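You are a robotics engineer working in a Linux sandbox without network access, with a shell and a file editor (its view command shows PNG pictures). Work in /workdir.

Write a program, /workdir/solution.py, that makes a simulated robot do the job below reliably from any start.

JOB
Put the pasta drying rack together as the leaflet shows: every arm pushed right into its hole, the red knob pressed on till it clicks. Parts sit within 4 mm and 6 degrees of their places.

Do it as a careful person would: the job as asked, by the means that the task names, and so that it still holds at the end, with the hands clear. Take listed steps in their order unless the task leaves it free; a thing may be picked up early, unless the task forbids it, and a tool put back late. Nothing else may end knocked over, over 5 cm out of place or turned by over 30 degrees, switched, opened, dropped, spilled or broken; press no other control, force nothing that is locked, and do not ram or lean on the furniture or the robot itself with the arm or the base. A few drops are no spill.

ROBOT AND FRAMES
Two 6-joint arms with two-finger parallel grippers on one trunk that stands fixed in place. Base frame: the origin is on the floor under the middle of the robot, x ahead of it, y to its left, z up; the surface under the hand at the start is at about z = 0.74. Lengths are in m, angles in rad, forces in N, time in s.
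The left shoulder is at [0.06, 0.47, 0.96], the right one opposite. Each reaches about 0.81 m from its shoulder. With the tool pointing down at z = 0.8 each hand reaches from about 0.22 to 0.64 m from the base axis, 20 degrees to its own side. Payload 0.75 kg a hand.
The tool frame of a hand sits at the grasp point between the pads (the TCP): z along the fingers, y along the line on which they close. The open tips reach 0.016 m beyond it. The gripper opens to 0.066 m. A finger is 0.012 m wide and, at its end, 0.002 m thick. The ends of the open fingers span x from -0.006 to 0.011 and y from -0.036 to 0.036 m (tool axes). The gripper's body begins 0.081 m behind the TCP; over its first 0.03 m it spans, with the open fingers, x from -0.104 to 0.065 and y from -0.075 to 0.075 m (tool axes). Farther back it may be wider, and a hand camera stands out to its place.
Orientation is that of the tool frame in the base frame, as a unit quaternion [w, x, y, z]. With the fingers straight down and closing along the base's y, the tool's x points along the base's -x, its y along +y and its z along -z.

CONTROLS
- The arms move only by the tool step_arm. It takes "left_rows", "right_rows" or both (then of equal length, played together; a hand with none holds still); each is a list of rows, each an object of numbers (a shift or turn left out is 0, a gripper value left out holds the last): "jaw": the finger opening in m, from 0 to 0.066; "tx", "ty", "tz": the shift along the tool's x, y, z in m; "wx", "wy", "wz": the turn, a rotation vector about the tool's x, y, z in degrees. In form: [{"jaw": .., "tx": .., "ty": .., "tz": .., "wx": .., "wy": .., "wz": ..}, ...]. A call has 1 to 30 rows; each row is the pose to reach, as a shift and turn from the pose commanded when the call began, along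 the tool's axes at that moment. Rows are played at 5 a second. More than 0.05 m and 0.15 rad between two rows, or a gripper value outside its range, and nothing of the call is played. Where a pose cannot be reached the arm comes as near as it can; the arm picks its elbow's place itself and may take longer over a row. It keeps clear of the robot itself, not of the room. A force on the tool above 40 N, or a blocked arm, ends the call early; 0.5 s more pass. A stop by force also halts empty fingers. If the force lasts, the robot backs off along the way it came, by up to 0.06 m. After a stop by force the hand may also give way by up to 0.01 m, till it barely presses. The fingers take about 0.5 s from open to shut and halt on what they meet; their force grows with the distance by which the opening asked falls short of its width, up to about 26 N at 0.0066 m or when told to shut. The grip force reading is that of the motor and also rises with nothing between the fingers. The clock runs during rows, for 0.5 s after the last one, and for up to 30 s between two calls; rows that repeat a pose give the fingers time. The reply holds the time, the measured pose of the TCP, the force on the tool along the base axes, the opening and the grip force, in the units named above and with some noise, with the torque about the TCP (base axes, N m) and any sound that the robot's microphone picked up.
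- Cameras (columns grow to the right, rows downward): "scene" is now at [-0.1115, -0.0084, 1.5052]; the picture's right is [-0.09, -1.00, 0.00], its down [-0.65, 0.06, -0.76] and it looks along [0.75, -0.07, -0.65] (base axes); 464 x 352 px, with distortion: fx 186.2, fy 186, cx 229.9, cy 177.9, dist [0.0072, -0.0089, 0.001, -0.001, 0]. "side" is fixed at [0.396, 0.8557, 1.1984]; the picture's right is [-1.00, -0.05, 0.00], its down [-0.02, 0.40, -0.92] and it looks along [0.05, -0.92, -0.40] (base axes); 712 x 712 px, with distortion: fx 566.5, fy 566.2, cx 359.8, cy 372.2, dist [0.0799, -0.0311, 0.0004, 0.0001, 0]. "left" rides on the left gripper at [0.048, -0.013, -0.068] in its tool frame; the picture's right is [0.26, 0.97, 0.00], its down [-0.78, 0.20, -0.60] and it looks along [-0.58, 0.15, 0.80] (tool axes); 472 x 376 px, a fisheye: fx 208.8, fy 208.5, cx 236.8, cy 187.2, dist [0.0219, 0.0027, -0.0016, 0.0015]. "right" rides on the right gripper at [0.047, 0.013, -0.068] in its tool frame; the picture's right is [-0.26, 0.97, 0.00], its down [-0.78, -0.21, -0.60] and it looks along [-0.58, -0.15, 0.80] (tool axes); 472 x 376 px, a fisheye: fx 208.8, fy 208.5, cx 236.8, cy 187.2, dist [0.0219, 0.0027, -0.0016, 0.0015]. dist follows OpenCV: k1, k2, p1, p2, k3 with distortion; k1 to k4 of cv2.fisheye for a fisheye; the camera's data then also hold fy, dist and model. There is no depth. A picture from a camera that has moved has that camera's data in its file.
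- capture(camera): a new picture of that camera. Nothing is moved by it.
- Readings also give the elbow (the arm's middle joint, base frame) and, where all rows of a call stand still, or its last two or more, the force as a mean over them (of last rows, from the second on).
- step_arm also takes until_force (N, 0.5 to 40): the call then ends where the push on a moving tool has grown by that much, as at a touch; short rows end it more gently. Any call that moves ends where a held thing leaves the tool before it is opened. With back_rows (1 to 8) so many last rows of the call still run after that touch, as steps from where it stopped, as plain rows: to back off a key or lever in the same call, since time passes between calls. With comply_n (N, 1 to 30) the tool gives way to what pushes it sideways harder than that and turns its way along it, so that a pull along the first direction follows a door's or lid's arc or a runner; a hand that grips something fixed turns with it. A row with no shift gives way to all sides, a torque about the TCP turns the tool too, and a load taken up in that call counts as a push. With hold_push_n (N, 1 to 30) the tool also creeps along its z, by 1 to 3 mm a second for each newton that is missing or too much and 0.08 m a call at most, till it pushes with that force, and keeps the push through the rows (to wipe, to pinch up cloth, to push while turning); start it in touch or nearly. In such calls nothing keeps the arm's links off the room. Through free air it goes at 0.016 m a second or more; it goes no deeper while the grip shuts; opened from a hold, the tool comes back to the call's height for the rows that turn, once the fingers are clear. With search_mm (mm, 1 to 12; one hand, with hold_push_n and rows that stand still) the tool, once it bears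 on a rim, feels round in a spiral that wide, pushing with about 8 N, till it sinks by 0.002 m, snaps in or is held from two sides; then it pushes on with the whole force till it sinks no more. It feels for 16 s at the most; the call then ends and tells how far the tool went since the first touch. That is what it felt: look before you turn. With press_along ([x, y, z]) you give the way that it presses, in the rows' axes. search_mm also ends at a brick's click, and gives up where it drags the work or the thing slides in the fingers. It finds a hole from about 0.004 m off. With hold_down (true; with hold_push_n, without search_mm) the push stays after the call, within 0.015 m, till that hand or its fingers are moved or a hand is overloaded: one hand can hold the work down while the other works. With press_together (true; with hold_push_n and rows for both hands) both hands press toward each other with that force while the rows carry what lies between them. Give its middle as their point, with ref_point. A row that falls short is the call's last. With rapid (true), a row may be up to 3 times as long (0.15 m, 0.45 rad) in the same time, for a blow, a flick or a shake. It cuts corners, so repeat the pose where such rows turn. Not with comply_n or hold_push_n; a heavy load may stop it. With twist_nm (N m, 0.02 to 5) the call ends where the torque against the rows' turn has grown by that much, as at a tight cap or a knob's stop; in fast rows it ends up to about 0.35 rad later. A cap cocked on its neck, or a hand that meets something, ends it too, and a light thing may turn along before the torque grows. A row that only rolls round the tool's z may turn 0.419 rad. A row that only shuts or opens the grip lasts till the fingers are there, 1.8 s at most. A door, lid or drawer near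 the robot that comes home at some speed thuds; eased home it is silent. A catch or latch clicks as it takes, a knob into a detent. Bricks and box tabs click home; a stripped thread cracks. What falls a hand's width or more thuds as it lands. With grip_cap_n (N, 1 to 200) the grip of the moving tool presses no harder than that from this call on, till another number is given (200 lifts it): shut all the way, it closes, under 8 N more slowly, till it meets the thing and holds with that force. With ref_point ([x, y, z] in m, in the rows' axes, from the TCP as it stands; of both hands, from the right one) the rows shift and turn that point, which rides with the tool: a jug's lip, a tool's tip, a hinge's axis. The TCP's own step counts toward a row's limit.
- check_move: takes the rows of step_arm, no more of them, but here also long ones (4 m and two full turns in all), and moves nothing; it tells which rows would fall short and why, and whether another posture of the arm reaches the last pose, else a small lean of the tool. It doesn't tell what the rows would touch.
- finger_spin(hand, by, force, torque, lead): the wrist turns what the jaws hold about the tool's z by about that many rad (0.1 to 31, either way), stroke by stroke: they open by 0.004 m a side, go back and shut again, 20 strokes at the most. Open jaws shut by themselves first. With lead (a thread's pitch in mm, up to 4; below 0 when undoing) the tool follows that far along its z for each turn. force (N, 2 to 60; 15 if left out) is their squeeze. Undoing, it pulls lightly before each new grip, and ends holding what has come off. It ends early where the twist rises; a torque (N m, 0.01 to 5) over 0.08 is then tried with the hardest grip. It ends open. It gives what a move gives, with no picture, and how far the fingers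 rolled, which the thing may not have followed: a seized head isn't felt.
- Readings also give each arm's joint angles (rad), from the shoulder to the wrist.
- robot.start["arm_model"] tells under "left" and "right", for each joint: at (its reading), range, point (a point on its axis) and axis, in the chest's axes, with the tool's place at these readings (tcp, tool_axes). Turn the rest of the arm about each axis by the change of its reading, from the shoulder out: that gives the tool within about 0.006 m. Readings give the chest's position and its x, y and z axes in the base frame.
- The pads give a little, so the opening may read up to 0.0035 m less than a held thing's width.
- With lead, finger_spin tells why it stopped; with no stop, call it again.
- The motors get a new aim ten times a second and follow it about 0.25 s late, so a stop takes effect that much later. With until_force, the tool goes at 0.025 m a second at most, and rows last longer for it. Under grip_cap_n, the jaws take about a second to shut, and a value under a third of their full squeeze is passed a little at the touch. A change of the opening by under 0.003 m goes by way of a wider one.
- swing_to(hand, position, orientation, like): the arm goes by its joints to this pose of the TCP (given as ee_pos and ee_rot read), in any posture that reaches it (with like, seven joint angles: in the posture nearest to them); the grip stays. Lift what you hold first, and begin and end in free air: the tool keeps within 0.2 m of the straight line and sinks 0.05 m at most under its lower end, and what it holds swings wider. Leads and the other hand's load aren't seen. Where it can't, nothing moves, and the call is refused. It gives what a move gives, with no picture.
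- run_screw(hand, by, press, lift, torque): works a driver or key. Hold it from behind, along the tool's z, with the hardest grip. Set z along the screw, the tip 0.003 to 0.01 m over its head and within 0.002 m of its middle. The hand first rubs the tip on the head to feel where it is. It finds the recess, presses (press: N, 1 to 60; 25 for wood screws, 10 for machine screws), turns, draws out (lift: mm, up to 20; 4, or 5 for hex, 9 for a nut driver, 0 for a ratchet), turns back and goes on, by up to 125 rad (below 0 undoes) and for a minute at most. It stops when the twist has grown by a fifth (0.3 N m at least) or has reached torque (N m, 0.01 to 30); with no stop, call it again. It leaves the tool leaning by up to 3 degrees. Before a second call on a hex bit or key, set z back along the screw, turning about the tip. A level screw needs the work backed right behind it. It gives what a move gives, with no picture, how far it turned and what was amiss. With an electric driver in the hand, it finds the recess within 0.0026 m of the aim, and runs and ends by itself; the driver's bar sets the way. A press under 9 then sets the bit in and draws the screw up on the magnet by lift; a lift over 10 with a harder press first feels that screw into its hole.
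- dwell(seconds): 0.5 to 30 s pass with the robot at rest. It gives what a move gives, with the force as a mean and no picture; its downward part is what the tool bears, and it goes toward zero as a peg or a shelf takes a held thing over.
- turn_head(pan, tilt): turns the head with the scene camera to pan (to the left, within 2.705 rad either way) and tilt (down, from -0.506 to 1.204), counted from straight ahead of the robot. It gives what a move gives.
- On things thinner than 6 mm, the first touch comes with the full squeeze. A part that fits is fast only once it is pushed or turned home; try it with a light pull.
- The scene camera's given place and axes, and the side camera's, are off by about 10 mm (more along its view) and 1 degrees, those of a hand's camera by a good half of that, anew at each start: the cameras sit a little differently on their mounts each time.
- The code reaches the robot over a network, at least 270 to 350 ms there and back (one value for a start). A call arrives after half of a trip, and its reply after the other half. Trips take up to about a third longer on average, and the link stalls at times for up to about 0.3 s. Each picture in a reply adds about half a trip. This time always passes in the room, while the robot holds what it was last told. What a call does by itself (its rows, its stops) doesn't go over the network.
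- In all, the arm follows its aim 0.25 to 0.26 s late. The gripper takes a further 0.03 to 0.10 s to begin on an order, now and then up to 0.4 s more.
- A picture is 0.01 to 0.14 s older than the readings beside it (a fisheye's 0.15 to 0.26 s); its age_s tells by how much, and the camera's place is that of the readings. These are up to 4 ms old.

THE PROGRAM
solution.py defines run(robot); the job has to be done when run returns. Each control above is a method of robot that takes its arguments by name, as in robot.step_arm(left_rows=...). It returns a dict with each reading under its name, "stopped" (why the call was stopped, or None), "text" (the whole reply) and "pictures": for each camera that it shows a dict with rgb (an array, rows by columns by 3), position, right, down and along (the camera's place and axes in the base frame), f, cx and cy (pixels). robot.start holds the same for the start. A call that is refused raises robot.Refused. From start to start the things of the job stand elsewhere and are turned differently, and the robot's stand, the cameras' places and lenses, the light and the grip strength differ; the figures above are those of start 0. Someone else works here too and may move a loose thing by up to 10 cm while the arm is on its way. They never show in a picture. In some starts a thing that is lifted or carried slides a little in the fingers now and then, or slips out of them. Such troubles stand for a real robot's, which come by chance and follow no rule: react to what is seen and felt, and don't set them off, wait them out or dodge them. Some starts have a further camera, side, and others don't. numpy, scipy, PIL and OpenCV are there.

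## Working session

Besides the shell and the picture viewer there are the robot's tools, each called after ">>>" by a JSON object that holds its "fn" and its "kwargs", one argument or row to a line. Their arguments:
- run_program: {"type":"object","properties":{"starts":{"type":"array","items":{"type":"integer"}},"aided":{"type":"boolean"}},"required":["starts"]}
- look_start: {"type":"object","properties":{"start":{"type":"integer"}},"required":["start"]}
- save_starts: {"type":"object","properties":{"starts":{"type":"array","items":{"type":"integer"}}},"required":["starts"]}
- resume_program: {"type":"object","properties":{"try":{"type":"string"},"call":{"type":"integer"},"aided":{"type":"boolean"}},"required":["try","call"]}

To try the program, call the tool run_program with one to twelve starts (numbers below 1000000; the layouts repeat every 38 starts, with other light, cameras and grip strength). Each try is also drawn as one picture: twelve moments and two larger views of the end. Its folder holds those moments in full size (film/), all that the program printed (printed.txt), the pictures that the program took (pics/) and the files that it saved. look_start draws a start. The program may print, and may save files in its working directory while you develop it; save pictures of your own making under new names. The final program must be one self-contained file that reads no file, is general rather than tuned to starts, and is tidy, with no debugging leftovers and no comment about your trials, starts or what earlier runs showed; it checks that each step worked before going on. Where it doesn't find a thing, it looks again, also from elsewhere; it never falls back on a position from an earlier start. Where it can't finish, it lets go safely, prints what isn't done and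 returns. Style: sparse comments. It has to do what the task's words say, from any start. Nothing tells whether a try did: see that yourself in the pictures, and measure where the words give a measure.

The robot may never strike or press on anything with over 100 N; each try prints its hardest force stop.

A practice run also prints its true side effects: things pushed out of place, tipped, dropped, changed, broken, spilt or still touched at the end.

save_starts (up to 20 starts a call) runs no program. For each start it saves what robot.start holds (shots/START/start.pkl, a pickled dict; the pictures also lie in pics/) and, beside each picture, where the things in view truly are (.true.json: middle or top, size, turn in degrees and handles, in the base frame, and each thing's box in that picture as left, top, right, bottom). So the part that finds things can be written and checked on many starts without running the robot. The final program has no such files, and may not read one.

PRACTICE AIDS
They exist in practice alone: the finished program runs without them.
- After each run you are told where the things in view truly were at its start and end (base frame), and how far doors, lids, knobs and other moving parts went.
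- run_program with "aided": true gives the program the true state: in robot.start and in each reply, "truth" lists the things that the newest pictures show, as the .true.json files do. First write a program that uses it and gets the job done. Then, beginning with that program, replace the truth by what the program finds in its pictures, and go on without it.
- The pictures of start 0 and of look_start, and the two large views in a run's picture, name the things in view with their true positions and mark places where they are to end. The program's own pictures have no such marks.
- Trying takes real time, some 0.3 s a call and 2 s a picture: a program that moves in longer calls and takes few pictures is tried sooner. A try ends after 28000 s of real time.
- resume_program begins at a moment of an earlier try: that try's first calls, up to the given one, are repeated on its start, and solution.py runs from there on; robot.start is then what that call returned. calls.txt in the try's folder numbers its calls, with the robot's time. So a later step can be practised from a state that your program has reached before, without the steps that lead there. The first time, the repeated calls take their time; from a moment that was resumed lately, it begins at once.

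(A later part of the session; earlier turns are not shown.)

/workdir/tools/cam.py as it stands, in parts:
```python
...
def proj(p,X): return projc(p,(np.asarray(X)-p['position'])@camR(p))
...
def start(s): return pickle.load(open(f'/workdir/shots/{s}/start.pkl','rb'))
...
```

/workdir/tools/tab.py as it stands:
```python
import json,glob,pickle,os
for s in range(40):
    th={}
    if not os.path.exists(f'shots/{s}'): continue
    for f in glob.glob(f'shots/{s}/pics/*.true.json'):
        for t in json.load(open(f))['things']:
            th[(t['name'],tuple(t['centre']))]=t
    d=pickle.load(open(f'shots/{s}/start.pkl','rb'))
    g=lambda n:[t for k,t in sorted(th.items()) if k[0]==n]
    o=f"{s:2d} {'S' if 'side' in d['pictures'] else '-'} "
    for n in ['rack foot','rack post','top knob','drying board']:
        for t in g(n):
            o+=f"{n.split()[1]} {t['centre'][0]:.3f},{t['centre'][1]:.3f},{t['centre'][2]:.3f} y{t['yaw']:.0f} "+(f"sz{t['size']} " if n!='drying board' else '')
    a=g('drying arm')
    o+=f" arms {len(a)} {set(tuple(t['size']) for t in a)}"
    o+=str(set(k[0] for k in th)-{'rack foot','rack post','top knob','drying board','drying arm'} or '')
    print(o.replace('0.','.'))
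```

```bash
cd /workdir; cat tools/vis.py; cat tools/cam.py; cat tmp/f1.py; cat tmp/f3.py
```

```text
import numpy as np,cv2,pickle,sys
sys.path.insert(0,'/workdir/exp')
from base import *
class View:
    def __init__(s,p):
        s.p=p; s.img=p['rgb'].astype(np.float32)
        u,_,v=np.linalg.svd(np.c_[p['right'],p['down'],p['along']]); s.T=frame(p['position'],u@v)
        s.fish=p['model']=='fisheye'; s.k=np.asarray(p['dist']); s.f=np.array([p['f'],p['fy']]); s.c=np.array([p['cx'],p['cy']])
        h,w=s.img.shape[:2]; yy,xx=np.mgrid[:h,:w]
        s.ok=np.ones((h,w),np.uint8)
        if s.fish: s.ok[np.hypot(xx-s.c[0],yy-s.c[1])>232]=0
    def project(s,X):
        x,y,z=X[...,0],X[...,1],X[...,2]; d=s.k
        if s.fish:
            r=np.hypot(x,y)+1e-12; t=np.arctan2(r,z); t2=t*t
            g=t*(1+t2*(d[0]+t2*(d[1]+t2*(d[2]+t2*d[3]))))/r; u,v=x*g,y*g
        else:
            x,y=x/z,y/z; r2=x*x+y*y; k=1+r2*(d[0]+r2*(d[1]+r2*d[4]))
            u=x*k+2*d[2]*x*y+d[3]*(r2+2*x*x); v=y*k+d[2]*(r2+2*y*y)+2*d[3]*x*y
        return np.stack([u,v],-1)*s.f+s.c
    def rays(s,uv):
        K=np.array([[s.f[0],0,s.c[0]],[0,s.f[1],s.c[1]],[0,0,1]]); uv=np.asarray(uv,float).reshape(-1,1,2)
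        n=(cv2.fisheye.undistortPoints if s.fish else cv2.undistortPoints)(uv,K,s.k).reshape(-1,2)
        n=np.c_[n,np.ones(len(n))]; return n/np.linalg.norm(n,axis=1,keepdims=True)
    def sample(s,uv,img=None):
        uv=uv.astype(np.float32); return cv2.remap(s.img if img is None else img,uv[...,0],uv[...,1],cv2.INTER_LINEAR)
def ap(T,P): return P@T[:3,:3].T+T[:3,3]
def twist(x): return frame(x[:3],rot(x[3:6]))
def search(v,P,D,reach):
    uv=v.project(P); t=v.project(P+1e-4*D)-uv; t/=np.linalg.norm(t,axis=1,keepdims=True)+1e-12; n=np.c_[-t[:,1],t[:,0]]
    s=np.arange(-reach-1,reach+1.01,0.5); G=uv[:,None]+s[None,:,None]*n[:,None]
    prof=sum(v.sample(G+k*t[:,None]) for k in (-1.2,0,1.2))/3
    ok=v.sample(G,v.ok.astype(np.float32))>0.99
    g=np.linalg.norm(prof[:,2:]-prof[:,:-2],axis=2)*(ok[:,2:]&ok[:,:-2]); s=s[1:-1]
    pk=(g[:,1:-1]>=g[:,2:])&(g[:,1:-1]>g[:,:-2])&(g[:,2:]>0)&(g[:,:-2]>0)
    sc=pk*np.sqrt(g[:,1:-1])*np.exp(-0.5*(s[1:-1]/(0.7*reach))**2); i=sc.argmax(1)+1; r=np.arange(len(i))
    a,b,c=g[r,i-1],g[r,i],g[r,i+1]; off=s[i]+0.25*(a-c)/np.minimum(a-2*b+c,-1e-6)
    w=(sc.max(1)>0)*np.clip((b-2.5)/8,0,1)
    off=np.where(w>0,off,0)
    return uv+off[:,None]*n,n,w
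def fit(model,x,sig,reaches=(8,6,4,3,2,2),x0=None):
    # model(x, xs) -> [(view,P,D)], visibility decided at xs
    x=np.array(x,float); x0=x.copy() if x0 is None else x0; sig=np.array(sig,float)
    for reach in reaches:
        xs=x.copy(); M=model(x,xs); S=[search(v,P,D,reach) for v,P,D in M]; w0=np.concatenate([s[2] for s in S])
        res=lambda x:np.concatenate([((v.project(P)-s[0])*s[1]).sum(1) for (v,P,D),s in zip(model(x,xs),S)])
        r=res(x); J=np.stack([(res(x+np.eye(len(x))[i]*1e-5)-r)/1e-5 for i in range(len(x))],1); dx=np.zeros(len(x))
        for c in (reach*0.6,reach*0.4,reach*0.25,reach*0.25):
            w=w0/(1+((r+J@dx)/c)**2)**2
            H=J.T@(J*w[:,None])+np.diag(sig**-2.); dx=-np.linalg.solve(H,J.T@(w*r)+(x-x0)/sig**2)
        x=x+dx; r=r+J@dx
    return x,dict(r=r,w=w0,H=H,M=model(x,xs),S=S,inl=((np.abs(r)<1)*(w0>0.2)).mean(),rms=np.sqrt((w*r*r).sum()/w.sum()))
def draw(v,P,S=None,sc=3,box=None):
    im=cv2.resize(v.p['rgb'][...,::-1],None,fx=sc,fy=sc,interpolation=cv2.INTER_CUBIC)
    uv=v.project(P)
    for u in uv: cv2.circle(im,tuple(int(a) for a in np.clip((u+0.5)*sc,-1e4,1e4)),1,(255,0,0),-1)
    if S is not None:
        for u,w in zip(S[0],S[2]):
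            if w>0.1: cv2.circle(im,tuple(int(a) for a in (u+0.5)*sc),1,(0,255,0),-1)
    return im
def rsquare(a,r,z,n=10,nc=4):
    P=[];N=[]
    for k in range(4):
        R=Rz(k*np.pi/2)
        for t in (np.arange(n)+.5)/n*2-1: P.append(R@[a,t*(a-r),z]); N.append(R@[1,0,0])
        for t in (np.arange(nc)+.5)/max(nc,1)*np.pi/2: P.append(R@[a-r+r*np.cos(t),a-r+r*np.sin(t),z]); N.append(R@[np.cos(t),np.sin(t),0])
    return np.array(P),np.array(N)
def load(run): return pickle.load(open(f'/workdir/runs/{run}/log.pkl','rb'))
def shots(L,cam):
    last=None
    for i,(n,k,o,c) in enumerate(L):
        if 'left_ee_pos' in o: last=o
        if n=='capture' and cam in o['pictures']: yield i,View(o['pictures'][cam]),last,o.get('truth')
def tool(o,h): return frame(o[h+'_ee_pos'],q2R(o[h+'_ee_rot']))
def plot(series,w=900,h=260,title=''):
    im=np.full((h,w,3),255,np.uint8); A=np.concatenate([np.ravel(s) for s in series]); lo,hi=np.nanmin(A),np.nanmax(A); hi+=1e-9
    Y=lambda y:int(h-10-(y-lo)/(hi-lo)*(h-20)); st=10**np.floor(np.log10(hi-lo)); st=st/2 if (hi-lo)/st<3 else st
    for g in np.arange(np.ceil(lo/st)*st,hi,st):
        cv2.line(im,(0,Y(g)),(w,Y(g)),(220,220,220),1); cv2.putText(im,'%g'%round(g,6),(0,Y(g)),0,0.35,(0,0,0),1)
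    for s,c in zip(series,[(255,0,0),(0,0,255),(0,150,0),(200,0,200),(0,150,200),(0,0,0)]):
        P=[(int(30+i*(w-40)/max(len(s)-1,1)),Y(y)) for i,y in enumerate(s)]
        cv2.polylines(im,[np.array(P)],False,c,1,cv2.LINE_AA)
        for p in P: cv2.circle(im,p,2,c,-1)
    cv2.putText(im,title,(40,12),0,0.45,(0,0,0),1); return im
def cyl_edges(eye,r,z0,z1,n=30):
    d=np.hypot(*eye[:2]); a=np.arctan2(eye[1],eye[0]); b=np.arccos(min(r/d,1)); z=z0+(z1-z0)*(np.arange(n)+.5)/n
    P=np.concatenate([np.c_[np.full(n,r*np.cos(a+s*b)),np.full(n,r*np.sin(a+s*b)),z] for s in (1,-1)])
    return P,np.tile([0,0,1.],(2*n,1))
def arc(r,z,a0,a1,n):
    t=a0+(a1-a0)*(np.arange(n)+.5)/n
    return np.c_[r*np.cos(t),r*np.sin(t),np.full(n,z)],np.c_[-np.sin(t),np.cos(t),0*t]
def cat(parts): return np.concatenate([p[0] for p in parts]),np.concatenate([p[1] for p in parts])
def fingers(v,grow=5):
    g=cv2.GaussianBlur(v.img,(0,0),1.0); m=((g.max(2)<85)&(g[...,0]-g[...,2]<22)).astype(np.uint8)&v.ok
    m=cv2.morphologyEx(m,cv2.MORPH_OPEN,np.ones((3,3),np.uint8)); n,lab,st,_=cv2.connectedComponentsWithStats(m)
    big=np.isin(lab,[i for i in range(1,n) if st[i,4]>2500]).astype(np.uint8)
    v.ok&=1-cv2.dilate(big,np.ones((grow,grow),np.uint8))
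import numpy as np,cv2,json,glob,pickle
from scipy.spatial.transform import Rotation as Rot
np.set_printoptions(precision=4, suppress=True, linewidth=170)
def camR(p):
    R=np.c_[p['right'],p['down'],p['along']]; u,_,v=np.linalg.svd(R); return u@v
def projc(p,X):
    X=np.asarray(X,float); d=np.asarray(p['dist'])
    x,y,z=X[...,0],X[...,1],X[...,2]
    if p['model']=='fisheye':
        r=np.hypot(x,y)+1e-12; t=np.arctan2(r,z); t2=t*t
        s=t*(1+t2*(d[0]+t2*(d[1]+t2*(d[2]+t2*d[3]))))/r
        u,v=x*s,y*s
    else:
        x,y=x/z,y/z; r2=x*x+y*y; k=1+r2*(d[0]+r2*(d[1]+r2*d[4]))
        u=x*k+2*d[2]*x*y+d[3]*(r2+2*x*x); v=y*k+d[2]*(r2+2*y*y)+2*d[3]*x*y
    return np.stack([p['f']*u+p['cx'],p['fy']*v+p['cy']],-1)
def proj(p,X): return projc(p,(np.asarray(X)-p['position'])@camR(p))
def sample(im,uv):
    uv=uv.astype(np.float32); return cv2.remap(im,uv[...,0],uv[...,1],cv2.INTER_LINEAR)
def start(s): return pickle.load(open(f'/workdir/shots/{s}/start.pkl','rb'))
def truth(s):
    th={}
    for f in glob.glob(f'/workdir/shots/{s}/pics/*.true.json'):
        for t in json.load(open(f))['things']: th[(t['name'],tuple(t['centre']))]=t
    return [t for k,t in sorted(th.items())]
def get(th,n): return [t for t in th if t['name']==n]
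import sys; sys.path.insert(0,'tools')
from vis import *
L=load('005_start0'); F=frame([0.412,0.001,0.766],Rz(np.radians(110)))
import functools
U={}
def rs(a,r,z,n,nc):
    if (n,nc) not in U:
        P1,N=rsquare(1,0,0,n,nc); P2,_=rsquare(1,1,0,n,nc); U[n,nc]=(P1,P2-P1,N)
    P1,dP,N=U[n,nc]; return P1*a+dP*r+[0,0,z],N
def footedges(T,Ts,g=(0.08,0.02,0.0105,0.0,0.0)):
    eye=inv(Ts)[:3,3]
    P,N=rs(g[0],g[1],-g[3],12,4); P0,_=rs(0.08,0.02,0,12,4); face=((eye-P0)*N).sum(1)
    Pb,_=rs(g[0],g[1],-0.026+g[4],12,4); S,SN=rs(g[2],0.002,0,5,0)
    P=np.r_[P[face<0],Pb[face>0.02],S]; N=np.r_[N[face<0],N[face>0.02],SN]
    return ap(T,P),np.cross([0,0,1],N)@T[:3,:3].T
if __name__=='__main__':
  ims=[];TT=[]
  for i,v,o,t in shots(L,'left'):
    v.ok&=cv2.erode((v.img.max(2)>95).astype(np.uint8)|(np.mgrid[:376,:472][0]<125).astype(np.uint8),np.ones((5,5),np.uint8))
    T0=inv(v.T)@F
    # socket blob for the first guess
    dark=(cv2.GaussianBlur(v.img.sum(2),(0,0),4)); u=v.project(T0[:3,3]); yy,xx=np.mgrid[:376,:472]; dark[(np.hypot(xx-u[0],yy-u[1])>35)]=999
    j=np.unravel_index(dark.argmin(),dark.shape); r=v.rays([j[::-1]])[0]; a=unit(T0[:3,3]); T1=frame(R=rot(np.cross(a,r)))@T0
    x,inf=fit(lambda x,xs:[(v,*footedges(T1@twist(x),T1@twist(xs)))],np.zeros(6),[.01]*3+[.1]*3,(12,10,8,6,4,3,2,2))
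    T=T1@twist(x); C=F@inv(T); Tl=tool(o,'left'); E=inv(Tl)@C@inv(v.T)@Tl; TT.append((v,T))
    print(i,'inl %.2f rms %.2f'%(inf['inl'],inf['rms']),'tcp err base',(Tl[:3,:3]@E[:3,3]*1000).round(1),'tool',(E[:3,3]*1000).round(1),'rot tool',np.degrees(rv(E)).round(2),np.delete(o['left_joint angles'],2))
    ims.append(draw(v,inf['M'][0][1],inf['S'][0],2)[:500])
  cv2.imwrite('tmp/a.png',np.vstack([np.hstack([ims[0],ims[-1]]),np.hstack([ims[-4],ims[-6]])]))
  TT=TT[-11:]
  x,inf=fit(lambda x,xs:[(v,*footedges(T@twist(x[4+6*i:]),T@twist(xs[4+6*i:]),(0.08,*x[:4]))) for i,(v,T) in enumerate(TT)],[0.02,0.0105,0,0]+[0]*66,[.01]*4+([.01]*3+[.1]*3)*11,(3,2,2,2))
  print(x[:4],inf['inl'],inf['rms'])
import sys; sys.path.insert(0,'tools'); sys.path.insert(0,'tmp')
from vis import *
from f1 import rs
names='z0 dz alpha rb s0 k ten tl sock bev fbev r0'.split()
g0=np.array([0.1031,0.0166,np.radians(float(sys.argv[1])),0.0065,-0.004,0.27,0.011,0.0197,0.0115,0.0005,0.001,0.005])
gs=np.array([.002,.001,.2,.001,.003,.3,.002,.002,.002,.001,.002,.002])
import functools
def hole(g,i): return hole_(tuple(g[:6]),i)
@functools.lru_cache(None)
def hole_(g,i,n=20):
    z0,dz,al,rb,s0,k=g[:6]; u=np.array([np.cos(al),0,np.sin(al)]); e1=np.array([0,1.,0]); e2=np.cross(u,e1); S=np.array([0.02,0,z0+i*dz])
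    out=[]
    for dt in (0,1e-3):
        t=np.arange(n)*2*np.pi/n+dt; e=np.cos(t)[:,None]*e1+np.sin(t)[:,None]*e2; s=np.zeros(n)
        for _ in range(8):
            P=S+s[:,None]*u+(rb+k*np.maximum(s-s0,0))[:,None]*e; s-=np.hypot(P[:,0],P[:,1])-0.02
        out.append((P,S+s0*u+rb*e))
    R=Rz(np.radians(135*i)).T
    return out[0][0]@R,(out[1][0]-out[0][0])@R*1e5,out[0][1]@R,(out[1][1]-out[0][1])@R*1e5,(k*u-e)@R
def postedges(T,Ts,g,ten):
    eye=inv(T)[:3,3]; es=inv(Ts)[:3,3]; a=np.arctan2(es[1],es[0]); zb=g[7]; bev=g[9]
    parts=[cyl_edges(eye,0.02,0.024,0.242),arc(0.02-bev,zb,a-1.1,a+1.1,10)]
    if es[2]>0.255: parts+=[arc(0.02-bev,0.245,a+np.pi-1.1,a+np.pi+1.1,12),arc(g[11],0.245,0,2*np.pi,12)]
    else: parts+=[arc(0.02,0.245-bev,a-1.1,a+1.1,12)]
    for i in range(8):
        O,dO,I,dI,N=hole(g,i); O0,_,I0,_,N0=hole(g0,i); w=es-O0; w/=np.linalg.norm(w,axis=1,keepdims=True)
        f=(w[:,:2]*O0[:,:2]).sum(1)/0.02
        if f.mean()<0.55: continue
        parts.append((O[f>0.3],dO[f>0.3])); m=(w*N0).sum(1)>0.1; parts.append((I[m],dI[m]))
    if ten:
        for k in range(4):
            R=Rz(k*np.pi/2).T; e=es@R.T
            if e[0]>0.03: parts.append((np.c_[np.full(5,g[6]),np.linspace(-.008,.008,5),np.zeros(5)]@R,np.tile([0,1.,0],(5,1))@R))
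            if (e[0]>0.011)!=(e[1]>0.011): parts.append((np.c_[np.full(4,g[6]),np.full(4,g[6]),np.linspace(0.002,0.009,4)]@R,np.tile([0,0,1.],(4,1))))
    P,D=cat(parts); return ap(T,P),D@T[:3,:3].T
V=[]
for run,F,idx in (('009_start30',frame([0.514,0.197,0.74],Rz(np.radians(94))),[0,1,2,3,6,7,10,11,12,13]),('004_start0',frame([0.695,0.236,0.74],Rz(np.radians(-60))),[0,1,2]),('010_start30',frame([0.514,0.197,0.74],Rz(np.radians(94))),[0,1])):
  L=[l+(None,)*(4-len(l)) for l in load(run)]; S=list(shots(L,'left'))
  for j in idx: V.append((S[j][1],F,False))
L=load('010_start30'); S=list(shots(L,'right'))
V.append((S[1][1],frame([0.435,0.022,0.771],Rz(np.radians(51))),True))
for s in (3,6,7):
    import cam; d=cam.start(s); t=cam.get(cam.truth(s),'rack post')[0]
    V.append((View(d['pictures']['side']),frame(np.array(t['centre'])-[0,0,0.1225],Rz(np.radians(t['yaw']))),True))
C=frame([0,0,0.14]); TT=[]
for v,F,ten in V:
    if v.fish: fingers(v)
    T0=inv(v.T)@F; best=None; mk=lambda x:T0@C@twist(x)@inv(C); rr=(-.006,0,.006) if v.fish else (-.02,-.01,0,.01,.02)
    eye=unit(inv(T0)[:3,3]*[1,1,0]); side=np.cross(eye,[0,0,1])
    for dx in rr:
      for dz in rr:
        x,inf=fit(lambda x,xs:[(v,*postedges(mk(x),mk(xs),g0,ten))],np.r_[side*dx+[0,0,dz],0,0,0],[.01]*3+[.05,.05,.03],(8,5,3,2),np.zeros(6))
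        if best is None or inf['inl']>best[1]['inl']: best=x,inf
    print(best[1]['inl'].round(2),end=' ')
    if best[1]['inl']>0.5: TT.append((v,mk(best[0]),ten))
pickle.dump(TT,open('tmp/TT.pkl','wb'))
n=len(g0); X=[np.zeros(6) for t in TT]; g=g0.copy()
for it in range(10):
    Hs=np.diag(gs**-2.); bs=(g0-g)/gs**2
    for j,(v,T,ten) in enumerate(TT):
        mk=lambda x:T@C@twist(x)@inv(C)
        X[j],inf=fit(lambda x,xs:[(v,*postedges(mk(x),mk(xs),g,ten))],X[j],[.01]*3+[.05]*3,(2,1.5),np.zeros(6))
        x=np.r_[g,X[j]]; S=inf['S'][0]
        res=lambda x:((v.project(postedges(mk(x[n:]),mk(X[j]),x[:n],ten)[0])-S[0])*S[1]).sum(1)
        try: r=res(x)
        except ValueError: continue
        J=np.stack([(res(x+np.eye(n+6)[i]*1e-5)-r)/1e-5 for i in range(n+6)],1); w=S[2]/(1+(r/0.6)**2)**2
        H=J.T@(J*w[:,None]); bb=-J.T@(w*r); K=H[:n,n:]@inv(H[n:,n:]+np.diag([1e4]*3+[400]*3))
        Hs+=(H[:n,:n]-K@H[n:,:n])*10; bs+=(bb[:n]-K@bb[n:])*10
    g=g+np.linalg.solve(Hs,bs)
    if it%3==0: print({k:round(a*(57.3 if k=='alpha' else 1 if k=='k' else 1000),2) for k,a in zip(names,g.tolist())})

ims=[]
for j,(v,T,ten) in enumerate(TT[:16]):
    if j in(1,2,10,11,12,13,14,15):
        Tn=T@C@twist(X[j])@inv(C); eye=inv(Tn)[:3,3]
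        i=max(range(8),key=lambda i:unit(eye-hole(g,i)[0].mean(0))@unit(hole(g,i)[0].mean(0)*[1,1,0]) if v.ok[tuple(np.clip(v.project(ap(Tn,hole(g,i)[0].mean(0)))[::-1].astype(int),0,375))] else -1)
        c=((v.project(ap(Tn,hole(g,i)[0].mean(0)))+.5)*7).astype(int)
        im=cv2.copyMakeBorder(draw(v,postedges(Tn,Tn,g,ten)[0],None,7),200,200,200,200,0); ims.append(im[c[1]:c[1]+400,c[0]:c[0]+400])
cv2.imwrite('tmp/a.png',np.vstack([np.hstack(ims[:4]),np.hstack(ims[4:])]))
```

View /workdir/start0/pics/000_side.png

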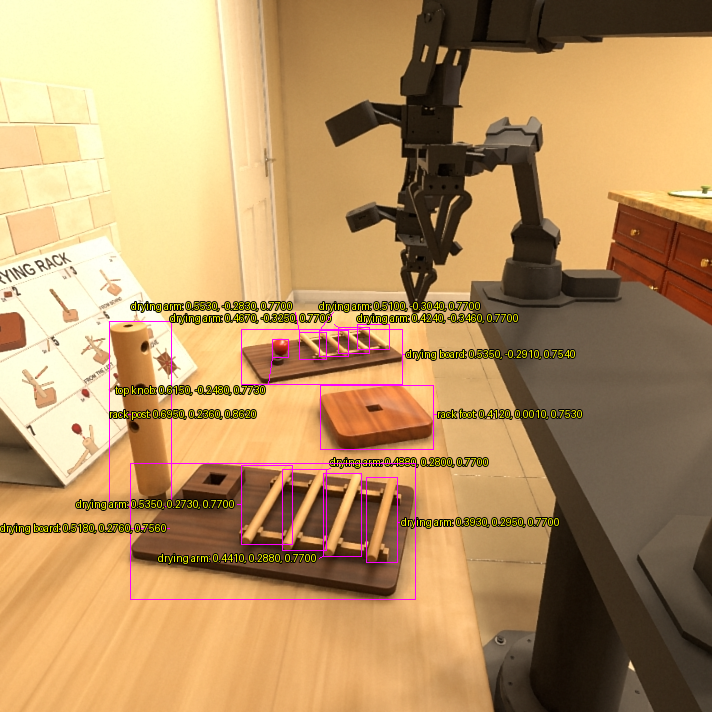

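View /workdir/start0/pics/000_scene.png

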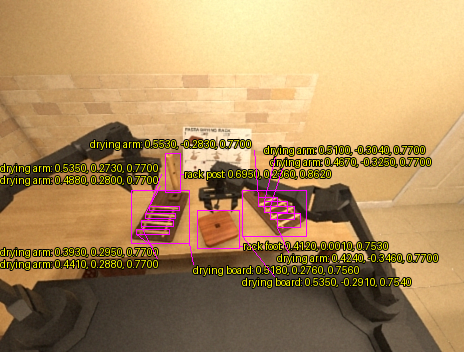

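```bash
cd /workdir; python3 tools/tab.py; ls runs/*/pics | head -120; cat tools/sheet.py tools/crop.py; cat shots/0/pics/000_scene.true.json | head -80
```

```text
 0 S foot .412,.001,.753 y110 sz[.16, .16, .026] post .695,.236,.862 y-60 sz[.04, .04, .245] knob .615,-.248,.773 y112 sz[.035, .035, .043] board .518,.276,.756 y-99 board .535,-.291,.754 y-64  arms 8 {(.15, .012, .012)}
 1 S foot .599,-.067,.753 y26 sz[.16, .16, .026] post .580,.300,.874 y-107 sz[.04, .04, .245] knob .650,-.320,.761 y125 sz[.035, .035, .043] board .452,.219,.756 y-71 board .475,-.370,.754 y-90  arms 8 {(.15, .012, .012)}
 2 S foot .388,.034,.753 y-103 sz[.16, .16, .026] post .661,.045,.862 y81 sz[.04, .04, .245] knob .658,-.237,.761 y89 sz[.035, .035, .043] board .441,.318,.756 y-86 board .467,-.250,.754 y-87  arms 8 {(.15, .012, .012)}
 3 S foot .547,.104,.753 y2 sz[.16, .16, .026] post .427,.226,.862 y-167 sz[.04, .04, .245] knob .730,-.298,.773 y30 sz[.035, .035, .043] board .595,.316,.756 y-87 board .603,-.265,.754 y-93  arms 8 {(.15, .012, .012)}
 4 S foot .451,.028,.753 y-68 sz[.16, .16, .026] post .609,.153,.862 y158 sz[.04, .04, .245] knob .626,-.320,.773 y14 sz[.035, .035, .043] board .528,-.246,.754 y-113 board .537,.308,.756 y-88  arms 8 {(.15, .012, .012)}
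 5 S foot .555,-.079,.753 y-137 sz[.16, .16, .026] post .646,.076,.862 y-164 sz[.04, .04, .245] knob .605,-.394,.773 y122 sz[.035, .035, .043] board .451,.225,.756 y-89 board .458,-.364,.754 y-84  arms 8 {(.15, .012, .012)}
 6 S foot .511,.115,.753 y180 sz[.16, .16, .026] post .638,.080,.862 y-158 sz[.04, .04, .245] knob .618,-.183,.773 y30 sz[.035, .035, .043] board .525,-.210,.754 y-107 board .525,.374,.756 y-91  arms 8 {(.15, .012, .012)}
 7 S foot .442,.156,.753 y104 sz[.16, .16, .026] post .658,.297,.862 y164 sz[.04, .04, .245] knob .611,-.184,.773 y107 sz[.035, .035, .043] board .463,-.192,.754 y-85 board .467,.380,.756 y-90  arms 8 {(.15, .012, .012)}
 8 S foot .473,.133,.753 y-92 sz[.16, .16, .026] post .649,.117,.862 y-18 sz[.04, .04, .245] knob .640,-.178,.773 y-103 sz[.035, .035, .043] board .477,.369,.756 y-87 board .501,-.210,.754 y-91  arms 8 {(.15, .012, .012)}
 9 S foot .558,.087,.753 y136 sz[.16, .16, .026] post .444,.302,.862 y-50 sz[.04, .04, .245] knob .636,-.175,.773 y-118 sz[.035, .035, .043] board .475,.430,.756 y-90 board .487,-.169,.754 y-92  arms 8 {(.15, .012, .012)}
10 S foot .380,-.052,.753 y130 sz[.16, .16, .026] post .602,.087,.862 y-59 sz[.04, .04, .245] knob .517,-.327,.773 y-56 sz[.035, .035, .043] board .401,-.308,.754 y-101 board .411,.259,.756 y-93  arms 8 {(.15, .012, .012)}
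11 S foot .468,.079,.753 y-148 sz[.16, .16, .026] post .631,.348,.874 y-92 sz[.04, .04, .245] knob .571,-.167,.773 y67 sz[.035, .035, .043] board .450,-.240,.754 y-68 board .480,.315,.756 y-94  arms 8 {(.15, .012, .012)}
12 S foot .521,-.049,.753 y-148 sz[.16, .16, .026] post .321,.152,.862 y-175 sz[.04, .04, .245] knob .510,-.308,.773 y-61 sz[.035, .035, .043] board .425,-.320,.754 y-90 board .425,.280,.756 y-90  arms 8 {(.15, .012, .012)}
13 S foot .393,-.024,.753 y-31 sz[.16, .16, .026] post .665,.286,.862 y45 sz[.04, .04, .245] knob .579,-.309,.773 y151 sz[.035, .035, .043] board .449,.326,.756 y-99 board .457,-.256,.754 y-93  arms 8 {(.15, .012, .012)}
14 S foot .485,.095,.753 y-169 sz[.16, .16, .026] post .626,.096,.862 y-144 sz[.04, .04, .245] knob .576,-.239,.773 y-103 sz[.035, .035, .043] board .482,-.257,.754 y-114 board .490,.323,.756 y-89  arms 8 {(.15, .012, .012)}
15 S foot .479,.022,.753 y157 sz[.16, .16, .026] post .612,.259,.862 y71 sz[.04, .04, .245] knob .521,-.386,.773 y158 sz[.035, .035, .043] board .404,-.297,.754 y-103 board .408,.265,.756 y-89  arms 8 {(.15, .012, .012)}
16 S foot .571,.067,.753 y-16 sz[.16, .16, .026] post .365,.076,.862 y-67 sz[.04, .04, .245] knob .657,-.296,.761 y121 sz[.035, .035, .043] board .461,-.254,.754 y-92 board .477,.317,.756 y-97  arms 8 {(.15, .012, .012)}
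17 S foot .488,.038,.753 y69 sz[.16, .16, .026] post .328,.193,.862 y-165 sz[.04, .04, .245] knob .530,-.225,.773 y-118 sz[.035, .035, .043] board .404,.355,.756 y-82 board .425,-.212,.754 y-92  arms 8 {(.15, .012, .012)}
18 S foot .407,.098,.753 y-53 sz[.16, .16, .026] post .301,.302,.862 y31 sz[.04, .04, .245] knob .614,-.175,.773 y-35 sz[.035, .035, .043] board .475,.430,.756 y-90 board .479,-.166,.754 y-81  arms 8 {(.15, .012, .012)}
19 S foot .369,.049,.753 y-135 sz[.16, .16, .026] post .612,.345,.862 y-55 sz[.04, .04, .245] knob .600,-.281,.761 y13 sz[.035, .035, .043] board .418,.307,.756 y-90 board .423,-.248,.754 y-92  arms 8 {(.15, .012, .012)}
20 S foot .411,-.084,.753 y-13 sz[.16, .16, .026] post .529,.305,.874 y-81 sz[.04, .04, .245] knob .631,-.310,.773 y-115 sz[.035, .035, .043] board .471,.215,.756 y-76  arms 8 {(.15, .012, .012)}
21 S foot .490,.041,.753 y132 sz[.16, .16, .026] post .778,.252,.862 y8 sz[.04, .04, .245] knob .739,-.270,.761 y-88 sz[.035, .035, .043] board .566,.319,.756 y-85 board .575,-.270,.754 y-90  arms 8 {(.15, .012, .012)}
22 S foot .502,-.023,.753 y-55 sz[.16, .16, .026] post .492,.182,.862 y127 sz[.04, .04, .245] knob .617,-.266,.773 y28 sz[.035, .035, .043] board .456,.327,.756 y-87 board .475,-.270,.754 y-90  arms 8 {(.15, .012, .012)}
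23 S foot .415,-.066,.753 y38 sz[.16, .16, .026] post .656,-.019,.862 y-149 sz[.04, .04, .245] knob .591,-.293,.773 y-100 sz[.035, .035, .043] board .437,.222,.756 y-85  arms 8 {(.15, .012, .012)}
24 S foot .463,-.111,.753 y108 sz[.16, .16, .026] post .318,.054,.862 y103 sz[.04, .04, .245] knob .611,-.363,.761 y-164 sz[.035, .035, .043] board .425,-.370,.754 y-90 board .444,.207,.756 y-96  arms 8 {(.15, .012, .012)}
25 S foot .589,.064,.753 y-166 sz[.16, .16, .026] post .309,.078,.862 y120 sz[.04, .04, .245] knob .707,-.278,.758 y-84 sz[.035, .035, .043] board .461,-.310,.754 y-96 board .484,.280,.756 y-88  arms 8 {(.15, .012, .012)}
26 S foot .479,.072,.753 y-61 sz[.16, .16, .026] post .306,.171,.862 y121 sz[.04, .04, .245] knob .621,-.190,.761 y121 sz[.035, .035, .043] board .449,-.243,.754 y-92 board .464,.320,.756 y-93  arms 8 {(.15, .012, .012)}
27 S foot .479,.056,.753 y-96 sz[.16, .16, .026] post .661,.163,.862 y86 sz[.04, .04, .245] knob .595,-.385,.773 y179 sz[.035, .035, .043] board .437,.277,.756 y-82 board .449,-.310,.754 y-97  arms 8 {(.15, .012, .012)}
28 S foot .530,-.040,.753 y92 sz[.16, .16, .026] post .456,.124,.862 y-46 sz[.04, .04, .245] knob .555,-.375,.773 y158 sz[.035, .035, .043] board .407,.273,.756 y-89  arms 8 {(.15, .012, .012)}
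29 S foot .399,-.036,.753 y67 sz[.16, .16, .026] post .273,.133,.862 y-137 sz[.04, .04, .245] knob .554,-.260,.773 y-56 sz[.035, .035, .043] board .425,-.320,.754 y-90 board .434,.277,.756 y-89  arms 8 {(.15, .012, .012)}
30 S foot .433,.023,.753 y-39 sz[.16, .16, .026] post .514,.197,.862 y94 sz[.04, .04, .245] knob .623,-.289,.773 y30 sz[.035, .035, .043] board .475,.330,.756 y-90 board .498,-.262,.754 y-97  arms 8 {(.15, .012, .012)}
31 S foot .359,.084,.753 y66 sz[.16, .16, .026] post .541,.228,.862 y101 sz[.04, .04, .245] knob .545,-.197,.773 y-114 sz[.035, .035, .043] board .401,-.216,.754 y-93 board .422,.373,.756 y-86  arms 8 {(.15, .012, .012)}
32 S foot .411,-.027,.753 y94 sz[.16, .16, .026] post .446,.202,.862 y54 sz[.04, .04, .245] knob .554,-.338,.773 y177 sz[.035, .035, .043] board .425,-.270,.754 y-90 board .425,.330,.756 y-90  arms 8 {(.15, .012, .012)}
33 S foot .534,-.107,.753 y-36 sz[.16, .16, .026] post .645,.060,.862 y-87 sz[.04, .04, .245] knob .614,-.296,.773 y-18 sz[.035, .035, .043] board .449,.215,.756 y-83 board .465,-.361,.754 y-90  arms 8 {(.15, .012, .012)}
34 S foot .547,.029,.753 y177 sz[.16, .16, .026] post .325,.338,.862 y131 sz[.04, .04, .245] knob .597,-.406,.773 y172 sz[.035, .035, .043] board .513,-.304,.754 y-111 board .525,.280,.756 y-90  arms 8 {(.15, .012, .012)}
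35 S foot .468,-.082,.753 y-112 sz[.16, .16, .026] post .285,.245,.862 y-53 sz[.04, .04, .245] knob .675,-.311,.761 y167 sz[.035, .035, .043] board .488,.219,.756 y-86  arms 8 {(.15, .012, .012)}
36 S foot .463,.039,.753 y64 sz[.16, .16, .026] post .514,.187,.862 y-2 sz[.04, .04, .245] knob .603,-.257,.773 y158 sz[.035, .035, .043] board .425,.380,.756 y-90 board .457,-.197,.754 y-96  arms 8 {(.15, .012, .012)}
37 S foot .556,-.019,.753 y146 sz[.16, .16, .026] post .771,.147,.862 y-28 sz[.04, .04, .245] knob .717,-.209,.773 y139 sz[.035, .035, .043] board .571,.323,.756 y-78 board .589,-.264,.754 y-94  arms 8 {(.15, .012, .012)}
38 S foot .412,.001,.753 y110 sz[.16, .16, .026] post .695,.236,.862 y-60 sz[.04, .04, .245] knob .615,-.248,.773 y112 sz[.035, .035, .043] board .518,.276,.756 y-99 board .535,-.291,.754 y-64  arms 8 {(.15, .012, .012)}
39 S foot .599,-.067,.753 y26 sz[.16, .16, .026] post .580,.300,.874 y-107 sz[.04, .04, .245] knob .650,-.320,.761 y125 sz[.035, .035, .043] board .452,.219,.756 y-71 board .475,-.370,.754 y-90  arms 8 {(.15, .012, .012)}
runs/002_start1/pics:
000_left.json
000_left.png
000_right.json
000_right.png
000_scene.json
000_scene.png
000_side.json
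000_side.png

runs/004_start0/pics:
000_left.json
000_left.png
000_right.json
000_right.png
000_scene.json
000_scene.png
000_side.json
000_side.png
002_right.json
002_right.png
004_right.json
004_right.png
007_right.json
007_right.png
011_left.json
011_left.png
013_left.json
013_left.png
015_left.json
015_left.png
019_left.json
019_left.png
022_right.json
022_right.png
024_side.json
024_side.png
025_scene.json
025_scene.png

runs/005_start0/pics:
000_left.json
000_left.png
000_right.json
000_right.png
000_scene.json
000_scene.png
000_side.json
000_side.png
005_left.json
005_left.png
014_left.json
014_left.png
020_left.json
020_left.png
025_left.json
025_left.png
029_left.json
029_left.png
037_left.json
037_left.png
043_left.json
043_left.png
048_left.json
048_left.png
052_left.json
052_left.png
060_left.json
060_left.png
066_left.json
066_left.png
071_left.json
071_left.png
074_left.json
074_left.png
077_left.json
077_left.png
079_left.json
079_left.png
083_left.json
083_left.png
086_left.json
086_left.png
090_left.json
090_left.png
094_left.json
094_left.png
096_left.json
096_left.png
099_left.json
099_left.png
101_left.json
101_left.png
107_left.json
107_left.png
110_left.json
110_left.png
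112_left.json
112_left.png
115_left.json
115_left.png
117_left.json
117_left.png
122_left.json
122_left.png
123_side.json
123_side.png

runs/006_start0/pics:
000_left.json
000_left.png
000_right.json
000_right.png
000_scene.json
000_scene.png
000_side.json
000_side.png

runs/006_start2/pics:
000_left.json
import sys,cv2,numpy as np
out=sys.argv[1]; cols=int(sys.argv[2]); sc=float(sys.argv[3]); files=sys.argv[4:]
ims=[]
for f in files:
    im=cv2.imread(f)
    im=cv2.resize(im,None,fx=sc,fy=sc,interpolation=cv2.INTER_AREA if sc<1 else cv2.INTER_CUBIC)
    cv2.putText(im,'/'.join(f.split('/')[-3:])[-28:],(3,12),0,0.4,(0,255,0),1)
    ims.append(im)
h=max(i.shape[0] for i in ims); w=max(i.shape[1] for i in ims)
rows=(len(ims)+cols-1)//cols
S=np.zeros((rows*h,cols*w,3),np.uint8)
for k,im in enumerate(ims): S[k//cols*h:k//cols*h+im.shape[0],k%cols*w:k%cols*w+im.shape[1]]=im
cv2.imwrite(out,S)
import sys,cv2,numpy as np
# crop.py out cols size file:x:y:half ...
out=sys.argv[1]; cols=int(sys.argv[2]); S=int(sys.argv[3]); T=[]
for a in sys.argv[4:]:
    f,x,y,h=a.split(':'); x,y,h=int(x),int(y),int(h)
    im=cv2.copyMakeBorder(cv2.imread(f),h,h,h,h,0)[y:y+2*h,x:x+2*h]
    T.append(cv2.resize(im,(S,S),interpolation=cv2.INTER_CUBIC))
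while len(T)%cols: T.append(T[0]*0)
cv2.imwrite(out,np.vstack([np.hstack(T[i:i+cols]) for i in range(0,len(T),cols)]))
{"time_s": 0.0, "things": [{"name": "rack foot", "centre": [0.412, 0.001, 0.753], "size": [0.16, 0.16, 0.026], "yaw": 110.0, "tilt": 0, "foot_top_z": [0.74, 0.766], "box": [197, 210, 239, 248]}, {"name": "rack post", "centre": [0.695, 0.236, 0.862], "size": [0.04, 0.04, 0.245], "yaw": -60.0, "tilt": 0, "foot_top_z": [0.74, 0.985], "box": [165, 153, 180, 192]}, {"name": "drying arm", "centre": [0.393, 0.295, 0.77], "size": [0.15, 0.012, 0.012], "yaw": -99.0, "tilt": 11, "foot_top_z": [0.763, 0.777], "box": [136, 229, 169, 234]}, {"name": "drying arm", "centre": [0.424, -0.346, 0.77], "size": [0.15, 0.012, 0.012], "yaw": -64.0, "tilt": 11, "foot_top_z": [0.763, 0.777], "box": [277, 213, 300, 227]}, {"name": "drying arm", "centre": [0.441, 0.288, 0.77], "size": [0.15, 0.012, 0.012], "yaw": -99.0, "tilt": 11, "foot_top_z": [0.763, 0.777], "box": [141, 220, 173, 226]}, {"name": "drying arm", "centre": [0.467, -0.325, 0.77], "size": [0.15, 0.012, 0.012], "yaw": -64.0, "tilt": 11, "foot_top_z": [0.763, 0.777], "box": [270, 206, 294, 219]}, {"name": "drying arm", "centre": [0.488, 0.28, 0.77], "size": [0.15, 0.012, 0.012], "yaw": -99.0, "tilt": 11, "foot_top_z": [0.763, 0.777], "box": [145, 213, 175, 218]}, {"name": "drying arm", "centre": [0.51, -0.304, 0.77], "size": [0.15, 0.012, 0.012], "yaw": -64.0, "tilt": 11, "foot_top_z": [0.763, 0.777], "box": [264, 201, 287, 212]}, {"name": "drying arm", "centre": [0.535, 0.273, 0.77], "size": [0.15, 0.012, 0.012], "yaw": -99.0, "tilt": 11, "foot_top_z": [0.763, 0.777], "box": [149, 206, 179, 210]}, {"name": "drying arm", "centre": [0.553, -0.283, 0.77], "size": [0.15, 0.012, 0.012], "yaw": -64.0, "tilt": 11, "foot_top_z":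 [0.763, 0.777], "box": [258, 197, 277, 206]}, {"name": "top knob", "centre": [0.615, -0.248, 0.773], "size": [0.035, 0.035, 0.043], "yaw": 112.0, "tilt": 0, "foot_top_z": [0.752, 0.795]}, {"name": "drying board", "centre": [0.518, 0.276, 0.756], "size": [0.19, 0.31, 0.032], "yaw": -99.0, "tilt": 0, "foot_top_z": [0.74, 0.772], "box": [131, 190, 189, 243]}, {"name": "drying board", "centre": [0.535, -0.291, 0.754], "size": [0.19, 0.31, 0.029], "yaw": -64.0, "tilt": 0, "foot_top_z": [0.74, 0.769], "box": [242, 190, 306, 236]}]}
```

```bash
cd /workdir; python3 tools/sheet.py tmp/a.png 3 1.0 runs/004_start0/pics/0{02,04,07}_right.png runs/004_start0/pics/0{11,13,19}_left.png runs/004_start0/pics/022_right.png runs/010_start30/pics/*_right.png; ls runs/010_start30/pics runs/009_start30/pics tmp
```

```text
runs/009_start30/pics:
000_left.json
000_left.png
000_right.json
000_right.png
000_scene.json
000_scene.png
000_side.json
000_side.png
008_left.json
008_left.png
016_left.json
016_left.png
027_left.json
027_left.png
042_left.json
042_left.png
059_left.json
059_left.png
073_left.json
073_left.png
083_left.json
083_left.png
091_left.json
091_left.png
097_left.json
097_left.png
102_left.json
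102_left.png
116_left.json
116_left.png
124_left.json
124_left.png
138_left.json
138_left.png
145_left.json
145_left.png

runs/010_start30/pics:
000_left.json
000_left.png
000_right.json
000_right.png
000_scene.json
000_scene.png
000_side.json
000_side.png
005_left.json
005_left.png
010_left.json
010_left.png
013_left.json
013_left.png
016_left.json
016_left.png
020_right.json
020_right.png
024_right.json
024_right.png
025_right.json
025_right.png
026_right.json
026_right.png
028_right.json
028_right.png
050_right.json
050_right.png
053_right.json
053_right.png
056_left.json
056_left.png
057_side.json
057_side.png

tmp:
TT.pkl
a.png
b.png
f1.py
f2.py
f3.py
f4.py
p5.py
u.py
```

View /workdir/tmp/a.png

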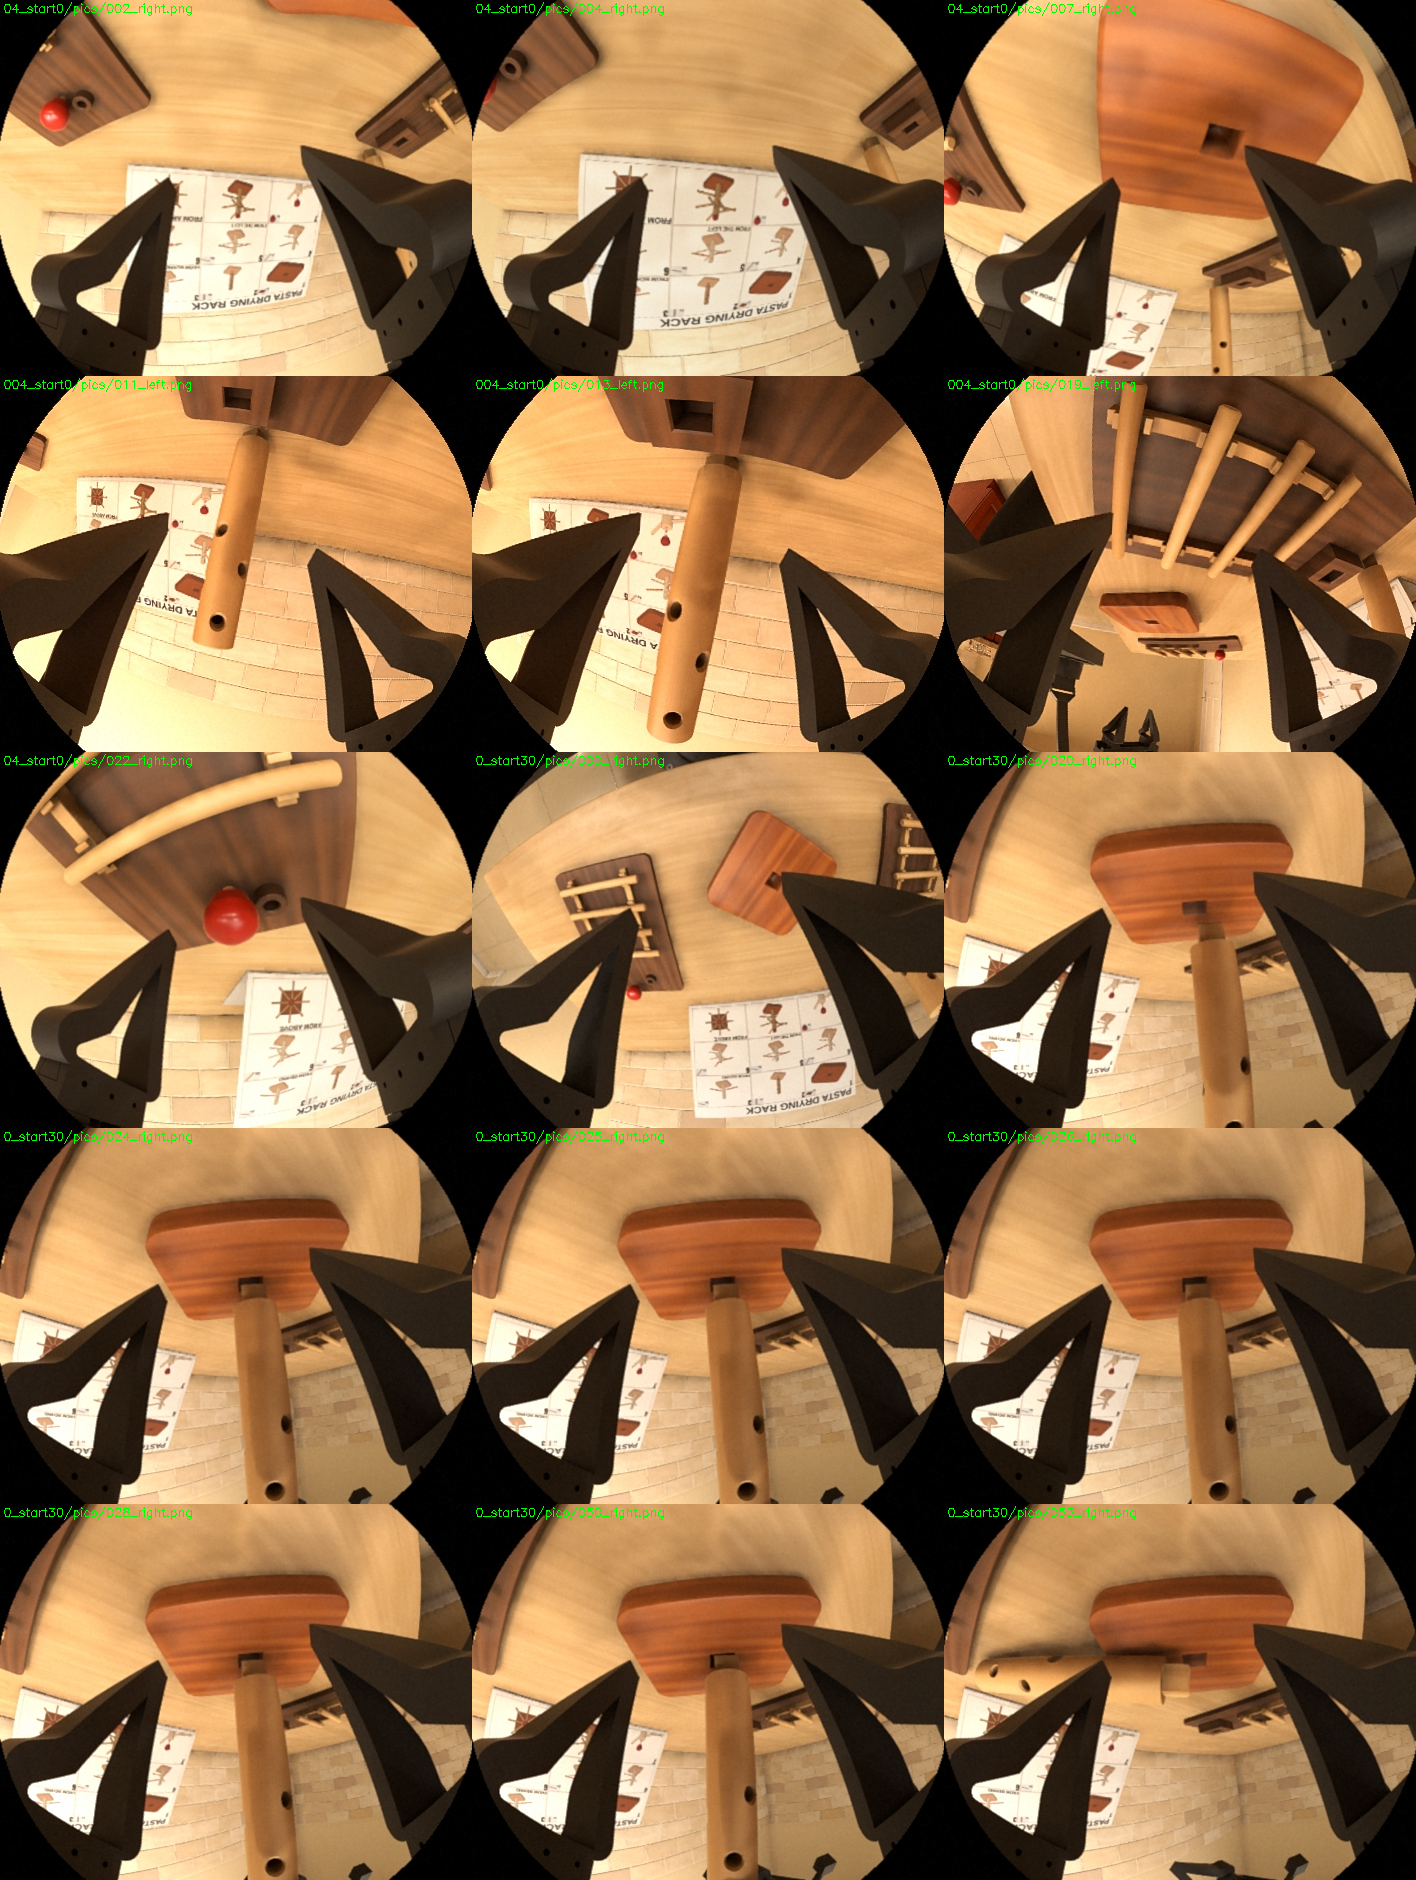

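```bash
cd /workdir; python3 - <<'E'
import sys; sys.path.insert(0,'tools')
import cam,cv2,numpy as np
ims=[]
for s in range(20):
    d=cam.start(s); p=d['pictures']['scene']; c=cam.proj(p,[0.52,0.03,0.78]).astype(int)
    im=cv2.copyMakeBorder(p['rgb'][...,::-1],100,100,100,100,0)[c[1]+100-70:c[1]+100+70,c[0]+100-130:c[0]+100+130]
    im=cv2.resize(im,None,fx=1.7,fy=1.7,interpolation=cv2.INTER_CUBIC); cv2.putText(im,str(s),(3,14),0,0.5,(0,255,0),1); ims.append(im)
cv2.imwrite('tmp/a.png',np.vstack([np.hstack(ims[i:i+4]) for i in range(0,20,4)]))
E
python3 tools/sheet.py tmp/b.png 5 0.7 $(for s in $(seq 0 19); do echo shots/$s/pics/000_right.png; done)
```

```text
(no output)
```

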